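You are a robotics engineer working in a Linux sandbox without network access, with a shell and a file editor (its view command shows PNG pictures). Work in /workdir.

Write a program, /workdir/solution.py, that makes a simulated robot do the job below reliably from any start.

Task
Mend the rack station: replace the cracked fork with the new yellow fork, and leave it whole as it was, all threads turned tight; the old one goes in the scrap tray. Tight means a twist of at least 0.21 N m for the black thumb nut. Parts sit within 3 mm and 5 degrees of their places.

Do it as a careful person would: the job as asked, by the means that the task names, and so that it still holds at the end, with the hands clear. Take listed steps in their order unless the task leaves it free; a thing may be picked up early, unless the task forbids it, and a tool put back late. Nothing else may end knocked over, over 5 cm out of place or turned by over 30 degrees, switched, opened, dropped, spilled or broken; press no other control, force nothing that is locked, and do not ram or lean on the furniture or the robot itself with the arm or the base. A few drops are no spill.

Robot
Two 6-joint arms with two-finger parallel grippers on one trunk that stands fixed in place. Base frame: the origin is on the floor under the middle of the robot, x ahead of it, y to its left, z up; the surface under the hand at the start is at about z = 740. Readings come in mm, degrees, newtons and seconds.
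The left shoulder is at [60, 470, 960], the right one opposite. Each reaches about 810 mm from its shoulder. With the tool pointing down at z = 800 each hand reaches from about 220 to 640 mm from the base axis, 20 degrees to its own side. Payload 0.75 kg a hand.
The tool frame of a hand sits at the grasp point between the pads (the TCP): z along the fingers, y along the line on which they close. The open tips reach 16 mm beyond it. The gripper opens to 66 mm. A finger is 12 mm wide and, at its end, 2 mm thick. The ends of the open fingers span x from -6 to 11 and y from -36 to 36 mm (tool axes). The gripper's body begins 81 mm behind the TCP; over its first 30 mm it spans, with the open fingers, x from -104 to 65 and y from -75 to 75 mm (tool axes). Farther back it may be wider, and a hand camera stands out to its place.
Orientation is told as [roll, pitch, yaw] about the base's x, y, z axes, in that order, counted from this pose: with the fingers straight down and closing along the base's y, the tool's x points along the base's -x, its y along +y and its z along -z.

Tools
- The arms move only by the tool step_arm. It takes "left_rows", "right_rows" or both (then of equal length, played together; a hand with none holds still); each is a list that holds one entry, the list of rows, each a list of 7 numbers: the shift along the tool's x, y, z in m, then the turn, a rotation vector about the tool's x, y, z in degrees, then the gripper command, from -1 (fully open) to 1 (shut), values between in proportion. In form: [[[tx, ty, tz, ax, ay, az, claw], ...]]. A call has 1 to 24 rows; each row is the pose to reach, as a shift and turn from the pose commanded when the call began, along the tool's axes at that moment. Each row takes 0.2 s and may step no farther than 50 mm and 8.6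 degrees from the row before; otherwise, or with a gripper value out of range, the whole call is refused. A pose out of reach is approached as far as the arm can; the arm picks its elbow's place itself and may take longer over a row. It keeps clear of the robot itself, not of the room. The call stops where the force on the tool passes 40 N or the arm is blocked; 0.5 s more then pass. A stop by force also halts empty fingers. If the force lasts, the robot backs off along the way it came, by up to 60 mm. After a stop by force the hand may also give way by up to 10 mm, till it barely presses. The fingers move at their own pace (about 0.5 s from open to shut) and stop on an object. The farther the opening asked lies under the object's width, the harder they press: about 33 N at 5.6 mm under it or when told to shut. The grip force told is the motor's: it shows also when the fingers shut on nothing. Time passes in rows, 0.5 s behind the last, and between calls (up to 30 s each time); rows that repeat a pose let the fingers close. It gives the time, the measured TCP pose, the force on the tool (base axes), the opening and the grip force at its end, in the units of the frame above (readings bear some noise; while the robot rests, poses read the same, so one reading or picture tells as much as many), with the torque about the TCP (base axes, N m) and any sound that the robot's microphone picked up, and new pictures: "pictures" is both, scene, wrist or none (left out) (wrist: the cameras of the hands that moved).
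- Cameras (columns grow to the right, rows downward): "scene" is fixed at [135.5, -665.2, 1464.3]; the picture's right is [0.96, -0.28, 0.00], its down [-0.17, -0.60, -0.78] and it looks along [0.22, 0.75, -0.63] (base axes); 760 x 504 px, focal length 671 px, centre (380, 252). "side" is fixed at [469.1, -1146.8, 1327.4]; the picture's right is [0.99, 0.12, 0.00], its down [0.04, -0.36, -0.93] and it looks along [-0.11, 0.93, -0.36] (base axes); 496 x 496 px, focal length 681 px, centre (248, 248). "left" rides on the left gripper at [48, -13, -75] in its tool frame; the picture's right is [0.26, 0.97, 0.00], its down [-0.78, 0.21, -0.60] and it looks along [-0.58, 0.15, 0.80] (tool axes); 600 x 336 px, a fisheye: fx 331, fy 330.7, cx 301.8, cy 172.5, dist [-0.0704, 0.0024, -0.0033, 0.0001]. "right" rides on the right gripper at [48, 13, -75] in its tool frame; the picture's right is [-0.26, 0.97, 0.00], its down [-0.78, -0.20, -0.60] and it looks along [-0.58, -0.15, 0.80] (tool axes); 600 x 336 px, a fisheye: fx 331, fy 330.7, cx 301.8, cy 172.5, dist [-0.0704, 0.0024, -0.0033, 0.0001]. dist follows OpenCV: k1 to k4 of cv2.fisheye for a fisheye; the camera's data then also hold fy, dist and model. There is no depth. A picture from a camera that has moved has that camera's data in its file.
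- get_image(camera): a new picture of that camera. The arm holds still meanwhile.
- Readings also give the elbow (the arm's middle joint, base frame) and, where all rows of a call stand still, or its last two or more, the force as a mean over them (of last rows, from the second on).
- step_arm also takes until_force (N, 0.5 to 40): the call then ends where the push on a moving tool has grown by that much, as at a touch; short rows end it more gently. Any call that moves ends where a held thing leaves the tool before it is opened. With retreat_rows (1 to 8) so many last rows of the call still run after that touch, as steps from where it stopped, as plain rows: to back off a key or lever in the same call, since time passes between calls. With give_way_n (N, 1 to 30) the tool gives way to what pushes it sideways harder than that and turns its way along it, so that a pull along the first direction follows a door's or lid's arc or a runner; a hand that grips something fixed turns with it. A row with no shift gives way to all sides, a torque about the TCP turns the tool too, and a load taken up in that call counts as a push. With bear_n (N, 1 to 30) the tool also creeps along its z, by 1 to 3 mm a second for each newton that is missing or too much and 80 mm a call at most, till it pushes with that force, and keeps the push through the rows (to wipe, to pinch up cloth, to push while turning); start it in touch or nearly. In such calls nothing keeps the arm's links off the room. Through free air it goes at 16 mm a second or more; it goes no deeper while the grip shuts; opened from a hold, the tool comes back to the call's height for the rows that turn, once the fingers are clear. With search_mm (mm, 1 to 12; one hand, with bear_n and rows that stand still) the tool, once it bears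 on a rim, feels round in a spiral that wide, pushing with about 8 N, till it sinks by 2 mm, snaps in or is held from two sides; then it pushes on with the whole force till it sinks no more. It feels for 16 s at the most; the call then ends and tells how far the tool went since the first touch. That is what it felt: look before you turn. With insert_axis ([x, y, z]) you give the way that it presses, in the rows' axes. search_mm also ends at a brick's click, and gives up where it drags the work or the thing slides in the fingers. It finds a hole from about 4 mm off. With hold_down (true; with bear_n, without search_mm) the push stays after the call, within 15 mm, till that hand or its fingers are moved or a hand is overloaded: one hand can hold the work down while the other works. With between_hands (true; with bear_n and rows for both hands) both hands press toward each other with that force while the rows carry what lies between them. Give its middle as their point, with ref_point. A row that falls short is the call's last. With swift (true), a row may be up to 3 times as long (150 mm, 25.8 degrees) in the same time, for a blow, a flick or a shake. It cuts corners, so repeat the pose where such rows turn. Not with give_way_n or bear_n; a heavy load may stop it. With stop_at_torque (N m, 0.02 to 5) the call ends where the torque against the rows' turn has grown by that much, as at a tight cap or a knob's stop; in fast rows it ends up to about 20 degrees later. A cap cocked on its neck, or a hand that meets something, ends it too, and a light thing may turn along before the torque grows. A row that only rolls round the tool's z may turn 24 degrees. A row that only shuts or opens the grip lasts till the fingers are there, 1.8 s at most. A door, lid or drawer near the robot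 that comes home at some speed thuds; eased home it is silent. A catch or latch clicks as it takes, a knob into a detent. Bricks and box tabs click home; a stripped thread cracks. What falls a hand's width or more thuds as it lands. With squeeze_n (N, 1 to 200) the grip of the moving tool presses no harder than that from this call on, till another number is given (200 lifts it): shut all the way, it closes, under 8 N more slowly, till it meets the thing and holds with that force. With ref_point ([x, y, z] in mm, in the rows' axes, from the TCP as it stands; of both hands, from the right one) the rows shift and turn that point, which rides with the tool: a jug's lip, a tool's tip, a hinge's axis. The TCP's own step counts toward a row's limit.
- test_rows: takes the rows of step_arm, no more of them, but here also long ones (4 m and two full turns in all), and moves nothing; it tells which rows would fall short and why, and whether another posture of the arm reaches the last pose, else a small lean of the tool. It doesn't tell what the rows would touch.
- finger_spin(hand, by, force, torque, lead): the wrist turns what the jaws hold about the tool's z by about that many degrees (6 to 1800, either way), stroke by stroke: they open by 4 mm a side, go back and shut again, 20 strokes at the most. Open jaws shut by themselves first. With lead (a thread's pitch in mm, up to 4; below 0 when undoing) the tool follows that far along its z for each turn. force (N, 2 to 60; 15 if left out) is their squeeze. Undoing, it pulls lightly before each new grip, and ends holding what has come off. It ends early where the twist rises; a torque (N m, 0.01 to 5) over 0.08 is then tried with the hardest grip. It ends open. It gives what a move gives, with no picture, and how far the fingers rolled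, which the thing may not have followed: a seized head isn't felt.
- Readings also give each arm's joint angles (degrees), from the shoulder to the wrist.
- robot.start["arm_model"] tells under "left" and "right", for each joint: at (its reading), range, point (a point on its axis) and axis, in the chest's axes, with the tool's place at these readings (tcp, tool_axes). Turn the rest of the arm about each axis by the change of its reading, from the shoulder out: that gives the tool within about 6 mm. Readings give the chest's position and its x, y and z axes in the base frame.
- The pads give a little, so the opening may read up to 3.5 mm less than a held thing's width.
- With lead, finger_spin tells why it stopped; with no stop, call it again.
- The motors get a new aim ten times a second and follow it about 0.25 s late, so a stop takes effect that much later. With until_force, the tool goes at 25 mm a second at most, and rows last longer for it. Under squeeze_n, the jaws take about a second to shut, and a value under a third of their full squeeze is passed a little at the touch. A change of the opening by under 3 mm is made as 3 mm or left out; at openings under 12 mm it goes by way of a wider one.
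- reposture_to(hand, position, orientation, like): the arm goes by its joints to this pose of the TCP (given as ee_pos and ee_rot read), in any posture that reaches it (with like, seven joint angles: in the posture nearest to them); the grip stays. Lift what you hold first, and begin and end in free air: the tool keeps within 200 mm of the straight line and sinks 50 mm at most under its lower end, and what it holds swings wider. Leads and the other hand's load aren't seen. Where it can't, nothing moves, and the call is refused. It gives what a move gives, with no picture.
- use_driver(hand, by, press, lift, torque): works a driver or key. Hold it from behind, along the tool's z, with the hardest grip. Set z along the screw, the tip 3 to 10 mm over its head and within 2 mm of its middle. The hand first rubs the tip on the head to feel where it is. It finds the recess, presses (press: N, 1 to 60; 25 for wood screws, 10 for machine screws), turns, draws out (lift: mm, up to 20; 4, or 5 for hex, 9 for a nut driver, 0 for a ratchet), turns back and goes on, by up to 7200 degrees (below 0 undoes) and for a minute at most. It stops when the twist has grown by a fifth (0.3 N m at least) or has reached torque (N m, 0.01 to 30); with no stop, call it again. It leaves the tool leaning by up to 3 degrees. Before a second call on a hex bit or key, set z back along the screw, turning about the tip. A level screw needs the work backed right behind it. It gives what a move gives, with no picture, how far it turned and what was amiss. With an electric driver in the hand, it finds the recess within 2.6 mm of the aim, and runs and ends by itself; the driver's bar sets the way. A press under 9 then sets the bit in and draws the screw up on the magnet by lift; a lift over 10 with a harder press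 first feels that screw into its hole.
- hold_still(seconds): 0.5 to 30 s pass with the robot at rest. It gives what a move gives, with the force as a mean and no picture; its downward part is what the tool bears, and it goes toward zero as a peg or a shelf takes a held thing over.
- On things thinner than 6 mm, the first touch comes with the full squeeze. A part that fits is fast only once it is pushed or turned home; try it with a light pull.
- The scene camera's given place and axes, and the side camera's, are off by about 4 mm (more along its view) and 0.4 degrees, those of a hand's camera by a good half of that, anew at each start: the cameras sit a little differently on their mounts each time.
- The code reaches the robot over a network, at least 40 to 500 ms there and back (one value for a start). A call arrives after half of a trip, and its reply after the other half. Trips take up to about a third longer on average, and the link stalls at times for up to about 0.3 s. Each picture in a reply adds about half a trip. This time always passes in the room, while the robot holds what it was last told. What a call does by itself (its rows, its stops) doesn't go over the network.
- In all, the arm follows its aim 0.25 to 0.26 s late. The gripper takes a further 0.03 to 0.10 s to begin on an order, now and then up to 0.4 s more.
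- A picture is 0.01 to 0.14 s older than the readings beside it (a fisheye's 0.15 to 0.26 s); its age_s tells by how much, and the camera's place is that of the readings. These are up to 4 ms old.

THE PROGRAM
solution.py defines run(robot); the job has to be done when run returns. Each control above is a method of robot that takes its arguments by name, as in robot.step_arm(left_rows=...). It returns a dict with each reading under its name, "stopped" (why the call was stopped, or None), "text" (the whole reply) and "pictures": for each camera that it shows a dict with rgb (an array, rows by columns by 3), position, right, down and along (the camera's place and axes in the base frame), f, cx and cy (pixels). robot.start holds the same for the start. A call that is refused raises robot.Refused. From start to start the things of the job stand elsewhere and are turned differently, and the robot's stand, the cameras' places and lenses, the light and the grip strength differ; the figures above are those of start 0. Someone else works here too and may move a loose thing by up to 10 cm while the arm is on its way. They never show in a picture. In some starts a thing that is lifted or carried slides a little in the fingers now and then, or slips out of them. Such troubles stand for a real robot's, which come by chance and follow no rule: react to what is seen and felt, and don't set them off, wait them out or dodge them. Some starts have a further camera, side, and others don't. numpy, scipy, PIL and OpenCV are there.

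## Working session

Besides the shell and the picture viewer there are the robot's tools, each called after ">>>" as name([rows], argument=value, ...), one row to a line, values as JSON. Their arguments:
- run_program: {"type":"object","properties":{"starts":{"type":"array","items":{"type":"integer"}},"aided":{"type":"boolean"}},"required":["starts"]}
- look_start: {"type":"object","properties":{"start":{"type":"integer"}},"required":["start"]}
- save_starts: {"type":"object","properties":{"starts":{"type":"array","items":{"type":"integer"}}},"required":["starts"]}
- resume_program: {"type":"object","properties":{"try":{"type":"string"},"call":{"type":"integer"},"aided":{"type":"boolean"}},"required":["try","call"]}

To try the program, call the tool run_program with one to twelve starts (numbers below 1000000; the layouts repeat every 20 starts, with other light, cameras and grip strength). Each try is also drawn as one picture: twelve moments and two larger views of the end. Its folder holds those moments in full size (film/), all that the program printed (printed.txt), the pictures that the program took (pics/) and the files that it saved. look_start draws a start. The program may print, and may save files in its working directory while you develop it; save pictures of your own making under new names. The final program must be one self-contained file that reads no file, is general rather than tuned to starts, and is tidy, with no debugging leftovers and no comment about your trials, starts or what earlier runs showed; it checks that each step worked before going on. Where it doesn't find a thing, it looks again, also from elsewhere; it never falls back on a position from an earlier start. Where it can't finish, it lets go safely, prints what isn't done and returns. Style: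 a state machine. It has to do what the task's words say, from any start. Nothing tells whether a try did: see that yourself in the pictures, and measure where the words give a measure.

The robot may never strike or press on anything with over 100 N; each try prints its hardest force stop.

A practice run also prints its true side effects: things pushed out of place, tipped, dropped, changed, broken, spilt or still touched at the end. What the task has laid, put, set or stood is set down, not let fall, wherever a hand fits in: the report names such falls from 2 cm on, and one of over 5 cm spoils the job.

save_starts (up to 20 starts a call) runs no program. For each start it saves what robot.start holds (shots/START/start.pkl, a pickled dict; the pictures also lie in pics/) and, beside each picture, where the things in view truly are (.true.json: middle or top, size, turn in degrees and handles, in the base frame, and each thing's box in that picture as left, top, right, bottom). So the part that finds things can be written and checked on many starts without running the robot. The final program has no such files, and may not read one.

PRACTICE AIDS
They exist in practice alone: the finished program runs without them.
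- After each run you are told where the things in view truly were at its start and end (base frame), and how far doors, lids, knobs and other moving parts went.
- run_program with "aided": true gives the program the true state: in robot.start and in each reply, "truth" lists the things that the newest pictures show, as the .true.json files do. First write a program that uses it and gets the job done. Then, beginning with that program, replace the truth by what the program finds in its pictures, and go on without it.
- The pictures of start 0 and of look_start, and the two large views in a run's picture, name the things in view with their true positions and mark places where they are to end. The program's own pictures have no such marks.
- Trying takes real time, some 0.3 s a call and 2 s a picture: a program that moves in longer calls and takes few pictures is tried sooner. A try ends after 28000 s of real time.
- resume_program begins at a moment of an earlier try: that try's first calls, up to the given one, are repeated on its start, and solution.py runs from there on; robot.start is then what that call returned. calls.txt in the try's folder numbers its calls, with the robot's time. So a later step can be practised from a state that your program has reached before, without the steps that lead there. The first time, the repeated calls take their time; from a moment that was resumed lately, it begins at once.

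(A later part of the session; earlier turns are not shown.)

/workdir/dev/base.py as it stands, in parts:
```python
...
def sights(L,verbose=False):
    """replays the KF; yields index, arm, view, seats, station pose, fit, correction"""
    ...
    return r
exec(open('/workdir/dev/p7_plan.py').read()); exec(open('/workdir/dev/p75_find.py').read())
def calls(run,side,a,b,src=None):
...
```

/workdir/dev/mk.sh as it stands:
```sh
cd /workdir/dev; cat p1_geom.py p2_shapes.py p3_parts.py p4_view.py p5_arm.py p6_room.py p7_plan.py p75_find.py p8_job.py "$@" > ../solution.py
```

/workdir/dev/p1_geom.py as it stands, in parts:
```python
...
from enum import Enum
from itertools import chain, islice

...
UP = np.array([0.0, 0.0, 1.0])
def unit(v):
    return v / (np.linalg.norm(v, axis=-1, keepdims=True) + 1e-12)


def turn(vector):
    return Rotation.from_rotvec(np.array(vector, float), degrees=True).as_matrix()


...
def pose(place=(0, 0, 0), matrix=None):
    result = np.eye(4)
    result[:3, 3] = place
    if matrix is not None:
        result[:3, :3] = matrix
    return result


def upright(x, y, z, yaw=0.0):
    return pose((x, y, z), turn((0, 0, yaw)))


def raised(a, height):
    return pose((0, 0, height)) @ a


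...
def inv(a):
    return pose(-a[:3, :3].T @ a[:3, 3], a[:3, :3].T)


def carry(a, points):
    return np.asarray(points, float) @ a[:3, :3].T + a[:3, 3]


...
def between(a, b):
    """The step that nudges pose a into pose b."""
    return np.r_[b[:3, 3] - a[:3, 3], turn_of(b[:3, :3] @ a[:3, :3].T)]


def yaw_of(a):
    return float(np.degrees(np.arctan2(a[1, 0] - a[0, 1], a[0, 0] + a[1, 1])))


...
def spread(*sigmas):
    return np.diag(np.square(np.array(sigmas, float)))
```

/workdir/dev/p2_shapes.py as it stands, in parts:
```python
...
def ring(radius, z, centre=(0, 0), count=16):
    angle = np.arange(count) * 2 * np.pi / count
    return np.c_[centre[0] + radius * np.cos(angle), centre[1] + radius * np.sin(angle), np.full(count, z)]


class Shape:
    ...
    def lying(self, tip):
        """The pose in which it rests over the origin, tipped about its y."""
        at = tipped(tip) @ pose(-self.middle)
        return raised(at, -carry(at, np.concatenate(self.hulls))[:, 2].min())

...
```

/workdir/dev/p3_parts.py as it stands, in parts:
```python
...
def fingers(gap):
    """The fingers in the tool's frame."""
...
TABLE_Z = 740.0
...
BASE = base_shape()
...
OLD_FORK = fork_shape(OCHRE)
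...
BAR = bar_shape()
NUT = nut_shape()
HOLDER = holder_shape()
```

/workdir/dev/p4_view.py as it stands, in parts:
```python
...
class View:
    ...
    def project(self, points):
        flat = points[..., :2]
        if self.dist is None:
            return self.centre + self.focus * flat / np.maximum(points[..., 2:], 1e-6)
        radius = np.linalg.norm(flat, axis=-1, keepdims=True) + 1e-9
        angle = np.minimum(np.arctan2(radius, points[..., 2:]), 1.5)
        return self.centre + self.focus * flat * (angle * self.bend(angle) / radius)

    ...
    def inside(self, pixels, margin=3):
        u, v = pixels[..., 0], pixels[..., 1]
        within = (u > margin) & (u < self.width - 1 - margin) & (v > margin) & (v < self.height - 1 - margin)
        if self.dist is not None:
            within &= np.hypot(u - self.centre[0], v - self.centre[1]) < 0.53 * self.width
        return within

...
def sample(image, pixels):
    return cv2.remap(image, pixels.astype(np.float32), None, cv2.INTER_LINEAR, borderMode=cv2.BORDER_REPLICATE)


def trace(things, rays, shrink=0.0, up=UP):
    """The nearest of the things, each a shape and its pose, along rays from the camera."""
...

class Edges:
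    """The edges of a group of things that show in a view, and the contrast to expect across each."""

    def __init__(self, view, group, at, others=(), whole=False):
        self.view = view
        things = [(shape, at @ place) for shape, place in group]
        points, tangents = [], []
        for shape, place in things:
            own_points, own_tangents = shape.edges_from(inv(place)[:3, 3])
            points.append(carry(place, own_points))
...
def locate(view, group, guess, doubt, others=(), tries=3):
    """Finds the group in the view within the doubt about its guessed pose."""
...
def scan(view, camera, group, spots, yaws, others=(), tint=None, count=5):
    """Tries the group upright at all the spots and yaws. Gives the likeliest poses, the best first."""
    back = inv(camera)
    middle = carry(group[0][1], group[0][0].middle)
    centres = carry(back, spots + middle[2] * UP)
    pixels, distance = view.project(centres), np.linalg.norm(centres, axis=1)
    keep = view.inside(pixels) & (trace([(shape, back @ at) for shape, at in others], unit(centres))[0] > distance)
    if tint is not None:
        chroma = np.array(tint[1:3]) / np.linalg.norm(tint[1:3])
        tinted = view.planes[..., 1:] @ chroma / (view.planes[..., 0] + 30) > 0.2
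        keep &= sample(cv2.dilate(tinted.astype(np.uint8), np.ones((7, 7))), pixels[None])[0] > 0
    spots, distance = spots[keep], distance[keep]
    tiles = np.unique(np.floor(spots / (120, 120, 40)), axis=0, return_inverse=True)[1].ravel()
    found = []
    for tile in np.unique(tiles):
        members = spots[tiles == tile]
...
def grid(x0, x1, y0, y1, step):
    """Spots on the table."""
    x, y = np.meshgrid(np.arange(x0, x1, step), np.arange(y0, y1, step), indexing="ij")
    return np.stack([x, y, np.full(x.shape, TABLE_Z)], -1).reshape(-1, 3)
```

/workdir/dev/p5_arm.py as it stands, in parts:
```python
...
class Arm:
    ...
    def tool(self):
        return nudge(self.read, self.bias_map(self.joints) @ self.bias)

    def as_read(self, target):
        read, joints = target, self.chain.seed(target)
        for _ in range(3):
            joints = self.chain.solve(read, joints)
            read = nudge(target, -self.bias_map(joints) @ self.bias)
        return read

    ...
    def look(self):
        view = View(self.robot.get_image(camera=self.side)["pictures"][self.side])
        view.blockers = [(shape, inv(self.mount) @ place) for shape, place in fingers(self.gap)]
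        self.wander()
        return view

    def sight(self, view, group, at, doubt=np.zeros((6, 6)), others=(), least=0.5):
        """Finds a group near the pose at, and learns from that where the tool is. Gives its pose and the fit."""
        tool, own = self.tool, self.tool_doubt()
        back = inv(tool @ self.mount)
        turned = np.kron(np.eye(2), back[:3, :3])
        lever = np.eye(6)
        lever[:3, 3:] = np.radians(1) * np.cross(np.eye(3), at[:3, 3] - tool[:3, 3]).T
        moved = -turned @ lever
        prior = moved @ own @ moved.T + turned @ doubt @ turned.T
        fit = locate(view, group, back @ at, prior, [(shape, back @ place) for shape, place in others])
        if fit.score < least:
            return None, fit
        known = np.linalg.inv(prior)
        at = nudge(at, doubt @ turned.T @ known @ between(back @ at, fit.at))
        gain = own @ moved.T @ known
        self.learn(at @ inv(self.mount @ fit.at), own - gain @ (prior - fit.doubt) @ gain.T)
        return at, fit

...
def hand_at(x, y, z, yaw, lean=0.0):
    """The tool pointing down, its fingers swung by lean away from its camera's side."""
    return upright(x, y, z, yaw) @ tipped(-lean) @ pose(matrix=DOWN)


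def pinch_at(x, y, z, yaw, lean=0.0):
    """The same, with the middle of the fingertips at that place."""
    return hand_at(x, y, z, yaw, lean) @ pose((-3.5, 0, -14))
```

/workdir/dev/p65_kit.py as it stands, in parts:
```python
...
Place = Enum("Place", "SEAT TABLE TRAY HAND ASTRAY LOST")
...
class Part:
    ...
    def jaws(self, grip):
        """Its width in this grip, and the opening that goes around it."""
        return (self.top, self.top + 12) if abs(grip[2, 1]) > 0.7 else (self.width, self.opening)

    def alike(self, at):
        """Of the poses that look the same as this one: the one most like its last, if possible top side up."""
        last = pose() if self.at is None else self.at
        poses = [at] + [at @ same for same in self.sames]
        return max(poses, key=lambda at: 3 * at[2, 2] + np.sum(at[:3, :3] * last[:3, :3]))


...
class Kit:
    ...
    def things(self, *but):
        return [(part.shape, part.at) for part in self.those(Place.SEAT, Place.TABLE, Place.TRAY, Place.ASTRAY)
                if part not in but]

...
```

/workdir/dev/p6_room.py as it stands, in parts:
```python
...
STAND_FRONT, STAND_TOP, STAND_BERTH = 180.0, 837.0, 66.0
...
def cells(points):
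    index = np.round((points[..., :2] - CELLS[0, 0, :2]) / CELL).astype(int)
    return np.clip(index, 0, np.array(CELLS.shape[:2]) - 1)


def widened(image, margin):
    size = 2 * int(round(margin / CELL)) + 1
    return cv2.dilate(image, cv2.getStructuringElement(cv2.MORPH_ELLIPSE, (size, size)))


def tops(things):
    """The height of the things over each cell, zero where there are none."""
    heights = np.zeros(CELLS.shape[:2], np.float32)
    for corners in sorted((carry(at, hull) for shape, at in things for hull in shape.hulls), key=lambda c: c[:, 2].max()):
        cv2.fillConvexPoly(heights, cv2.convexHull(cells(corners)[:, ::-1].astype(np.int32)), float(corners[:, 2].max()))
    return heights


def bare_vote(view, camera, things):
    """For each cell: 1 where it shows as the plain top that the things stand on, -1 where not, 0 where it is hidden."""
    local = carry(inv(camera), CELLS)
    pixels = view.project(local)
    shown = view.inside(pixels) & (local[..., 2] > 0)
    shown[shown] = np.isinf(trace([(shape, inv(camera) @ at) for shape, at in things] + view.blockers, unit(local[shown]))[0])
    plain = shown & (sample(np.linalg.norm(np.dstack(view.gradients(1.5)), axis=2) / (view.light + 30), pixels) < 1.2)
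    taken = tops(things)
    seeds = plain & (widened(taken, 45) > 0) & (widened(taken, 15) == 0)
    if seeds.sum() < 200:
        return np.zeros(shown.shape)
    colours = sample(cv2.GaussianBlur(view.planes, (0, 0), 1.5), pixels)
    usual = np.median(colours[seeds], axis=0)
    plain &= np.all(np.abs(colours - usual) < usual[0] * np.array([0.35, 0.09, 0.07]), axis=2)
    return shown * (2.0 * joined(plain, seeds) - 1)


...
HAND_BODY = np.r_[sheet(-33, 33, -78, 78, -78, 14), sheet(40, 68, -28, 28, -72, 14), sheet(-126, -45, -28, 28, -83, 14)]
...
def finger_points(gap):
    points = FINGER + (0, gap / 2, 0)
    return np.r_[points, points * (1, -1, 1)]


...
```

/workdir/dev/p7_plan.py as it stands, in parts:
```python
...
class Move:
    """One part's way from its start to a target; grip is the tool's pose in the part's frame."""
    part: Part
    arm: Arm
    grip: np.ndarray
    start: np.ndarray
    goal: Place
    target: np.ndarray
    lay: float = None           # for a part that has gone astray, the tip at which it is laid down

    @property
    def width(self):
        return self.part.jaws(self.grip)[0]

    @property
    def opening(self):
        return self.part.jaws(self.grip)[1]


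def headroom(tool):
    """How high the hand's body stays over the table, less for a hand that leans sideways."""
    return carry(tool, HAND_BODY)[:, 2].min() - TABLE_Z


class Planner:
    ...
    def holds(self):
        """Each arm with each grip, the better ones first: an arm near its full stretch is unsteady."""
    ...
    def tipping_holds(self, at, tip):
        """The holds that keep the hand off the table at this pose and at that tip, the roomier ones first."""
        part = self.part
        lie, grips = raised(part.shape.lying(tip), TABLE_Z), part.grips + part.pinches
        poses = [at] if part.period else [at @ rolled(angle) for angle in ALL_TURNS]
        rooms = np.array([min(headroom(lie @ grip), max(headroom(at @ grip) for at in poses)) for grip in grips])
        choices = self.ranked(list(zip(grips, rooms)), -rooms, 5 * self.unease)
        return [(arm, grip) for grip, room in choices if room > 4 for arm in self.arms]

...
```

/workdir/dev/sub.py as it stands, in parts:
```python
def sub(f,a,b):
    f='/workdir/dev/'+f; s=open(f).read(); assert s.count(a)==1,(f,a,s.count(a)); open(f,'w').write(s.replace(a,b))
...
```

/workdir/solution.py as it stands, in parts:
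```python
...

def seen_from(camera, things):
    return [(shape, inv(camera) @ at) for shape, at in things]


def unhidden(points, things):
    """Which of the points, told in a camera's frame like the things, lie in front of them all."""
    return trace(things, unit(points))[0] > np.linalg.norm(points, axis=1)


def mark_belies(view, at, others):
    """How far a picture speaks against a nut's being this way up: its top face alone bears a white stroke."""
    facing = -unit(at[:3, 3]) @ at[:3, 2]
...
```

```bash
cd /workdir && cat dev/sub.py && python - <<'EOF'
exec(open('/workdir/dev/sub.py').read())
sub('p7_plan.py','''def headroom(tool):
    """How high the hand's body stays over the table, less for a hand that leans sideways."""
    return carry(tool, HAND_BODY)[:, 2].min() - TABLE_Z
''','''def headroom(tool, gap):
    """How well a hand stays off the table; a millimetre at its fingers counts as ten at its body."""
    body, tips = (np.min(points @ tool[2, :3]) + tool[2, 3] - TABLE_Z for points in (HAND_BODY, finger_points(gap)))
    return min(body, 10 * tips)
''')
sub('p7_plan.py','''        rooms = np.array([min(headroom(lie @ grip), max(headroom(at @ grip) for at in poses)) for grip in grips])
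''','''        rooms = np.array([min(headroom(lie @ grip, gap), max(headroom(at @ grip, gap) for at in poses))
                          for grip, gap in ((grip, part.jaws(grip)[1]) for grip in grips)])
''')
sub('p1_geom.py','from itertools import chain, islice','from itertools import chain, islice, product')
sub('p1_geom.py','''    return np.diag(np.square(np.array(sigmas, float)))
''','''    return np.diag(np.square(np.array(sigmas, float)))


def turned_doubt(doubt, frame):
    turned = np.kron(np.eye(2), frame[:3, :3])
    return turned @ doubt @ turned.T
''')
sub('p4_view.py','''class Edges:
''','''def seen_from(camera, things):
    return [(shape, inv(camera) @ at) for shape, at in things]


def unhidden(points, things):
    """Which of the points, told in a camera's frame like the things, lie in front of them all."""
    return trace(things, unit(points))[0] > np.linalg.norm(points, axis=1)


class Edges:
''')
sub('p4_view.py','''    keep = view.inside(pixels) & (trace([(shape, back @ at) for shape, at in others], unit(centres))[0] > distance)
''','''    keep = view.inside(pixels) & unhidden(centres, seen_from(camera, others))
''')
sub('p6_room.py','''    shown[shown] = np.isinf(trace([(shape, inv(camera) @ at) for shape, at in things] + view.blockers, unit(local[shown]))[0])
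''','''    shown[shown] = np.isinf(trace(seen_from(camera, things) + view.blockers, unit(local[shown]))[0])
''')
sub('p5_arm.py','''    def as_read(self, target):''','''    @property
    def camera(self):
        return self.tool @ self.mount

    def as_read(self, target):''')
sub('p5_arm.py','''        back = inv(tool @ self.mount)
''','''        back = inv(self.camera)
''')
sub('p5_arm.py','''prior, [(shape, back @ place) for shape, place in others])''','''prior, seen_from(self.camera, others))''')
sub('p5_arm.py','''        view.blockers = [(shape, inv(self.mount) @ place) for shape, place in fingers(self.gap)]
''','''        view.blockers = seen_from(self.mount, fingers(self.gap))
''')
sub('p5_arm.py','''    return hand_at(x, y, z, yaw, lean) @ pose((-3.5, 0, -14))
''','''    return hand_at(x, y, z, yaw, lean) @ pose((-3.5, 0, -14))


def drawn_up(tool, height):
    """The tool moved upward along the faces of its fingers."""
    return pose(height * unit(UP - tool[2, 1] * tool[:3, 1])) @ tool

''')
EOF
cat > dev/p75_find.py <<'EOF'
# --------------------------------------------------------------------------
# The search for a part that has fallen or been moved
# --------------------------------------------------------------------------

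ROUGH = spread(5, 5, 1.5, 1, 1, 6)
FLAT = spread(3, 3, 0.5, 0.5, 0.5, 5)
TWIN = spread(1, 1, 1, 2, 2, 5)
SIGHT_DOUBT = spread(1.2, 1.2, 1.2, 0.5, 0.5, 0.5)


def mark_belies(view, at, others):
    """How far a picture speaks against a nut's being this way up: its top face alone bears a white stroke."""
    facing = -unit(at[:3, 3]) @ at[:3, 2]
    points = carry(at, np.concatenate([ring(radius, 19 if facing > 0 else 7.1, count=60) for radius in (8.5, 10, 11.5)]))
    pixels = view.project(points)
    shown = (view.inside(pixels) & unhidden(points, others + view.blockers)).reshape(3, -1).all(0)
    if abs(facing) < 0.3 or shown.mean() < 0.5 or np.linalg.norm(at[:3, 3]) > 0.9 * view.focus[0]:
        return 0.0
    light = sample(view.planes[..., 0], pixels.reshape(3, -1, 2))[:, shown]
    marked = np.median(light, axis=0).max() > 1.4 * np.median(light) + 30
    if marked:
        return float(facing < 0)
    return float(facing > 0) * shown.mean() ** 4


class Finder:
    """Fits one part, however it lies, to sights: pictures, each with its camera's pose."""

    def __init__(self, part, kit, station):
        self.part, self.kit, self.station = part, kit, station
        self.others = [(BASE, station)] + kit.things(part)
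        self.heights = widened(tops(self.others), 4)
        self.seat = station @ part.seat

    def judge(self, at, sights, doubt):
        """Draws the part from this pose on to its edges in each sight in turn. Gives the mean score and the pose."""
        centring = pose(self.part.shape.middle)
        group, at = [(self.part.shape, inv(centring))], at @ centring
        found = expected = 0
        for view, camera in sights:
            back, others = inv(camera), seen_from(camera, self.others)
            fit = locate(view, group, back @ at, turned_doubt(doubt + SIGHT_DOUBT, back), others, tries=2)
            at, doubt = camera @ fit.at, turned_doubt(fit.doubt, camera)
            if self.part.shape is NUT:
                fit.score -= 0.25 * mark_belies(view, fit.at @ inv(centring), others)
            found, expected = found + fit.score * fit.count, expected + fit.count + min(fit.count, 10)
        return found / max(expected, 40), at @ inv(centring)

    def guesses(self, sight, spots, tips, count):
        """Likely poses, lying at these tips, on the table at these spots or on what stands there."""
        part, heights = self.part, self.heights[tuple(cells(spots).T)]
        spots = np.r_[spots, np.c_[spots[:, :2], heights][heights > 0]]
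        for tip in tips:
            lie = part.shape.lying(tip)
            span = 360 if tip % 180 and part.shape is not BAR else part.period or 1
            yaws = range(0, span, 12 if part.period else 30)
            for at in scan(*sight, [(part.shape, lie)], spots, yaws, self.others, part.tint, count):
                yield at @ lie

    def is_free(self, at):
        """Whether the part has room there."""
        middle, cloud = self.part.middle(at), carry(at, self.part.cloud)
        return cloud[:, 2].min() > TABLE_Z - 6 and not any(
            np.linalg.norm(carry(place, shape.middle) - middle) < 11 or shape.holds(carry(inv(place), cloud), 4.5)
            for shape, place in self.others)

    def hint(self, sights, last, tried):
        """The likeliest pose, if any, that the newest sight suggests, away from the spots that were tried."""
        part = self.part
        x, y = self.station[:2, 3]
        spots = grid(max(x - 260, STAND_FRONT), x + 130, y - 420, y + 320, 4)
        best, best_score = None, 0.5
        for at in (last, raised(self.seat, part.rest), *self.guesses(sights[-1], spots, part.lies[:2], 3)):
            score, at = self.judge(at, sights[-1:], ROUGH)
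            if score > best_score and self.is_free(at) and all(np.linalg.norm(part.middle(at) - s) > 30 for s in tried):
                score = (score + self.judge(at, sights[::-1][:4], FLAT)[0]) / 2
                score -= np.linalg.norm((part.middle(at) - part.middle(last))[:2]) / 2000
                if score > best_score:
                    best, best_score = at, score
        return best

    def identify(self, hint, sights):
        """The best score and pose near a hinted one. A pose that lies flat is preferred to one that leans."""
        part = self.part
        x, y, _ = part.middle(hint)
        spots = grid(x - 30, x + 31, y - 30, y + 31, 3)
        loose = spread(*[max(4, 0.07 * np.ptp(part.cloud, axis=0).max())] * 3, 9, 9, 5)

        def near(at):
            return np.linalg.norm(part.middle(at)[:2] - (x, y)) < 50

        def ranked(fits):
            return sorted((fit for fit in fits if near(fit[1]) and self.is_free(fit[1])), key=lambda fit: -fit[0])

        def leaning(at, order):
            score, at = self.judge(self.judge(at, order, loose)[1], sights, FLAT)
            return score - 0.04, at, order

        starts = [(at, sights) for at in (hint, self.seat, raised(self.seat, part.rest))]
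        for k, sight in enumerate(sights):
            guesses = self.guesses(sight, spots, part.lies, 6 if part.shape is BAR else 2)
            starts += [(at, sights[k:] + sights[:k]) for at in guesses]
        fits = ranked((*self.judge(at, order, FLAT), order) for at, order in starts if near(at))
        fits = ranked(fits + [leaning(at, order) for _, at, order in fits[:8]])
        if not fits:
            return 0.0, hint
        return ranked(fits + [self.judge(fits[0][1] @ twin, sights, TWIN) for twin in part.twins])[0][:2]

    def note(self, at):
        """Takes it that the part is at this pose: on its seat, in the tray, upright on the table, or astray."""
        part = self.part
        at = part.alike(at)
        off, slack = between(self.seat, at), 2.5 if part.shape is HOLDER else 4.5
        level = at[2, 2] > np.cos(np.radians(8))
        in_tray = np.all(np.abs(carry(inv(self.kit.tray.at) @ at, part.cloud)[:, :2]) < (92, 62))
        part.tight = part.shape is not NUT
        if (level and np.linalg.norm(off[:2]) < slack and -6 < off[2] < part.rest + 3
                and (not part.period or abs(off[5]) < 1.5 * slack)):
            part.run_down = off[2] < 2.5
            part.place, part.at = Place.SEAT, raised(self.seat, min(off[2], part.rest) if abs(off[2]) > 2.5 else 0)
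        elif in_tray:
            part.place, part.at = Place.TRAY if part.shape is OLD_FORK else Place.ASTRAY, at
        elif level and abs(at[2, 3] - TABLE_Z) < 2.5:
            part.place, part.at = Place.TABLE, upright(*at[:2, 3], TABLE_Z, yaw_of(at))
        else:
            part.place, part.at = Place.ASTRAY, at


EOF
sed -i 's/p6_room.py p7_plan.py/p6_room.py p65_kit.py p7_plan.py/' dev/mk.sh
sed -i "s#^exec(open('/workdir/dev/p7_plan.py').read());#exec(open('/workdir/dev/p65_kit.py').read()); exec(open('/workdir/dev/p7_plan.py').read());#" dev/base.py; cat dev/model0.py | head -20; (time python dev/dry.py) 2>&1 | tail -25
```

```text
def sub(f,a,b):
    f='/workdir/dev/'+f; s=open(f).read(); assert s.count(a)==1,(f,a,s.count(a)); open(f,'w').write(s.replace(a,b))
def cut(f,a,b,new):
    f='/workdir/dev/'+f; s=open(f).read(); assert s.count(a)==1,(f,a,s.count(a)); i=s.index(a); j=s.index(b,i) if b else len(s); open(f,'w').write(s[:i]+new+s[j:])
import sys; sys.path.insert(0,'/workdir/dev')
exec(open('/workdir/dev/p1_geom.py').read()); exec(open('/workdir/dev/p2_shapes.py').read()); exec(open('/workdir/dev/p4_view.py').read())
import pickle
from scipy.optimize import least_squares
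from mont import mont
np.set_printoptions(precision=2,suppress=True,linewidth=200)
def load(run):
    L=pickle.load(open(run+'/log.pkl','rb'))
    return L,[(h,p,e) for e in L for h,p in (e[3].get('pictures') or {}).items()]
def draw(view,items,scale=2,gamma=.8):
    im=cv2.resize((255*(view.rgb/255)**gamma).astype(np.uint8),None,fx=scale,fy=scale,interpolation=cv2.INTER_CUBIC)
    for pts,col in items:
        for u in pts: cv2.circle(im,tuple(np.round(((u+.5)*scale-.5)*16).astype(int).tolist()),12,col,-1,cv2.LINE_AA,4)
    return im
def toolpose(r,h): return pose(r[h+'_ee_pos'],Rotation.from_euler('xyz',r[h+'_ee_rot'],degrees=True).as_matrix()@DOWN)
from scipy.spatial import cKDTree
def jac(view,at,points,normals):
    Q=carry(at,points); u=view.project(Q); arm=Q-at[:3,3]
    g=np.stack([np.sum((view.project(Q+.05*e)-u)*normals,1)/.05 for e in np.eye(3)],1)
    return np.c_[g,np.radians(1)*np.cross(arm,g)]
0 v0 1s toL3(30,240) riR~0(-150,-165) leL~0(14,135) clL4(-45,195) crR0(11,-200) yeL10 clL4 leL3 riR2 toL3 
1 v0 1s toR2(-180,-285) riR~0(-150,-165) leL~0(14,135) clL2(-15,225) crR0(11,-200) yeL4 clL2 leL3 riR2 toR2 
2 v0 1s toL0(-180,240) riR~5(-150,-210) leL~0(-45,120) clL2(0,165) crR4(11,-200) yeL0 clL2 leL3 riR2 toL0 
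3 v0 1s toR0(-180,-285) riR~0(-90,-89) leR~5(-150,-105) clL4(0,180) crR0(11,-200) yeL4 clL4 leR2 riR0 toR0 
4 v0 1s toR0(-150,-285) riR~0(-135,-104) leL~0(29,150) clR5(-135,150) crR0(11,-200) yeL0 clR5 leL3 riR0 toR0 
5 v0 1s toR0(-180,-285) riR~0(-90,-89) leR~5(-150,-105) clL4(0,165) crR0(11,-200) yeR0 clL4 leR2 riR0 toR0 
6 v0 2s toL0(-180,240) riL~0(-90,90) leL~0(29,150) clL0(-150,90) crL0(-106,-82) crR4(9,-192) yeL0 clL0 leL0 riL3 toL0 
7 v0 1s toR0(0,-285) riR~0(0,-150) leR~5(-60,-180) clR3(-120,-210) crR0(-96,-66) yeL4 clR3 leR2 riR0 toR0 
8 v0 1s toR0(-150,-285) riR~0(-90,-89) leR~0(-135,-44) clL4(-15,255) crR0(11,-200) yeL4(-92,75) yeR0 clL4 leR0 riR0 toR0 
9 v0 1s toR0(-150,-285) riR~0(-135,-104) leL~0(0,225) clL2(-135,195) crR0(11,-200) yeL0 clL2 leL3 riR0 toR0 
10 v0 1s toR0(-180,-285) riR~0(-90,-89) leR~5(-150,-105) clL4(-90,225) crR0(11,-200) yeL4 clL4 leR2 riR0 toR0 
11 v0 1s toR0(-150,-285) riR~0(-135,-104) leR~0(-135,-44) clL4(-120,225) crR0(11,-200) yeL0 clL4 leR2 riR0 toR0 
12 v2 15s toL0(30,165) riL~0(-105,75) leL~0(-120,150) clL0(-120,-75) crL0(-90,0) crR4(11,-200) yeL3 clL0 leL0 riL0 toL0 
13 v0 1s toR0(-150,-285) riR~0(-135,-104) leL~0(14,150) clL0(-120,150) crR0(11,-200) yeL2 clL0 leL3 riR0 toR0 
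14 v0 1s toR0(-180,-285) riR~0(-90,-89) leR~5(-135,-45) clR3(-180,-90) crR0(11,-200) yeL0(-181,75) yeR0 clR3 leR2 riR0 toR0 
15 v0 1s toL0(-180,240) riL~0(-90,90) leL~0(-105,150) clL0(-150,90) crL0(-106,-82) crR4(9,-192) yeL0 clL0 leL0 riL3 toL0 
16 v0 1s toR2(-180,-285) riR~6(-149,-194) leL~0(-45,120) clL2(0,180) crR4(11,-200) yeL0 clL2 leL3 riR2 toR2 
17 v0 1s toL0(30,240) riR~0(-135,30) leL~0(14,135) clL4(-90,255) crR4(11,-200) yeL7 clL4 leL0 riR1 toL0 
18 v0 1s toR0(-180,-285) riR~0(-90,-89) leR~5(-150,-105) clL4(0,165) crR0(11,-200) yeL4 clL4 leR2 riR0 toR0 
19 v0 1s toL0(30,240) riR~5(-150,-210) leL~0(-45,120) clL2(-105,135) crR4(11,-200) yeL0 clL2 leL3 riR2 toL0 

real	0m49.464s
user	0m46.955s
sys	0m1.592s
```

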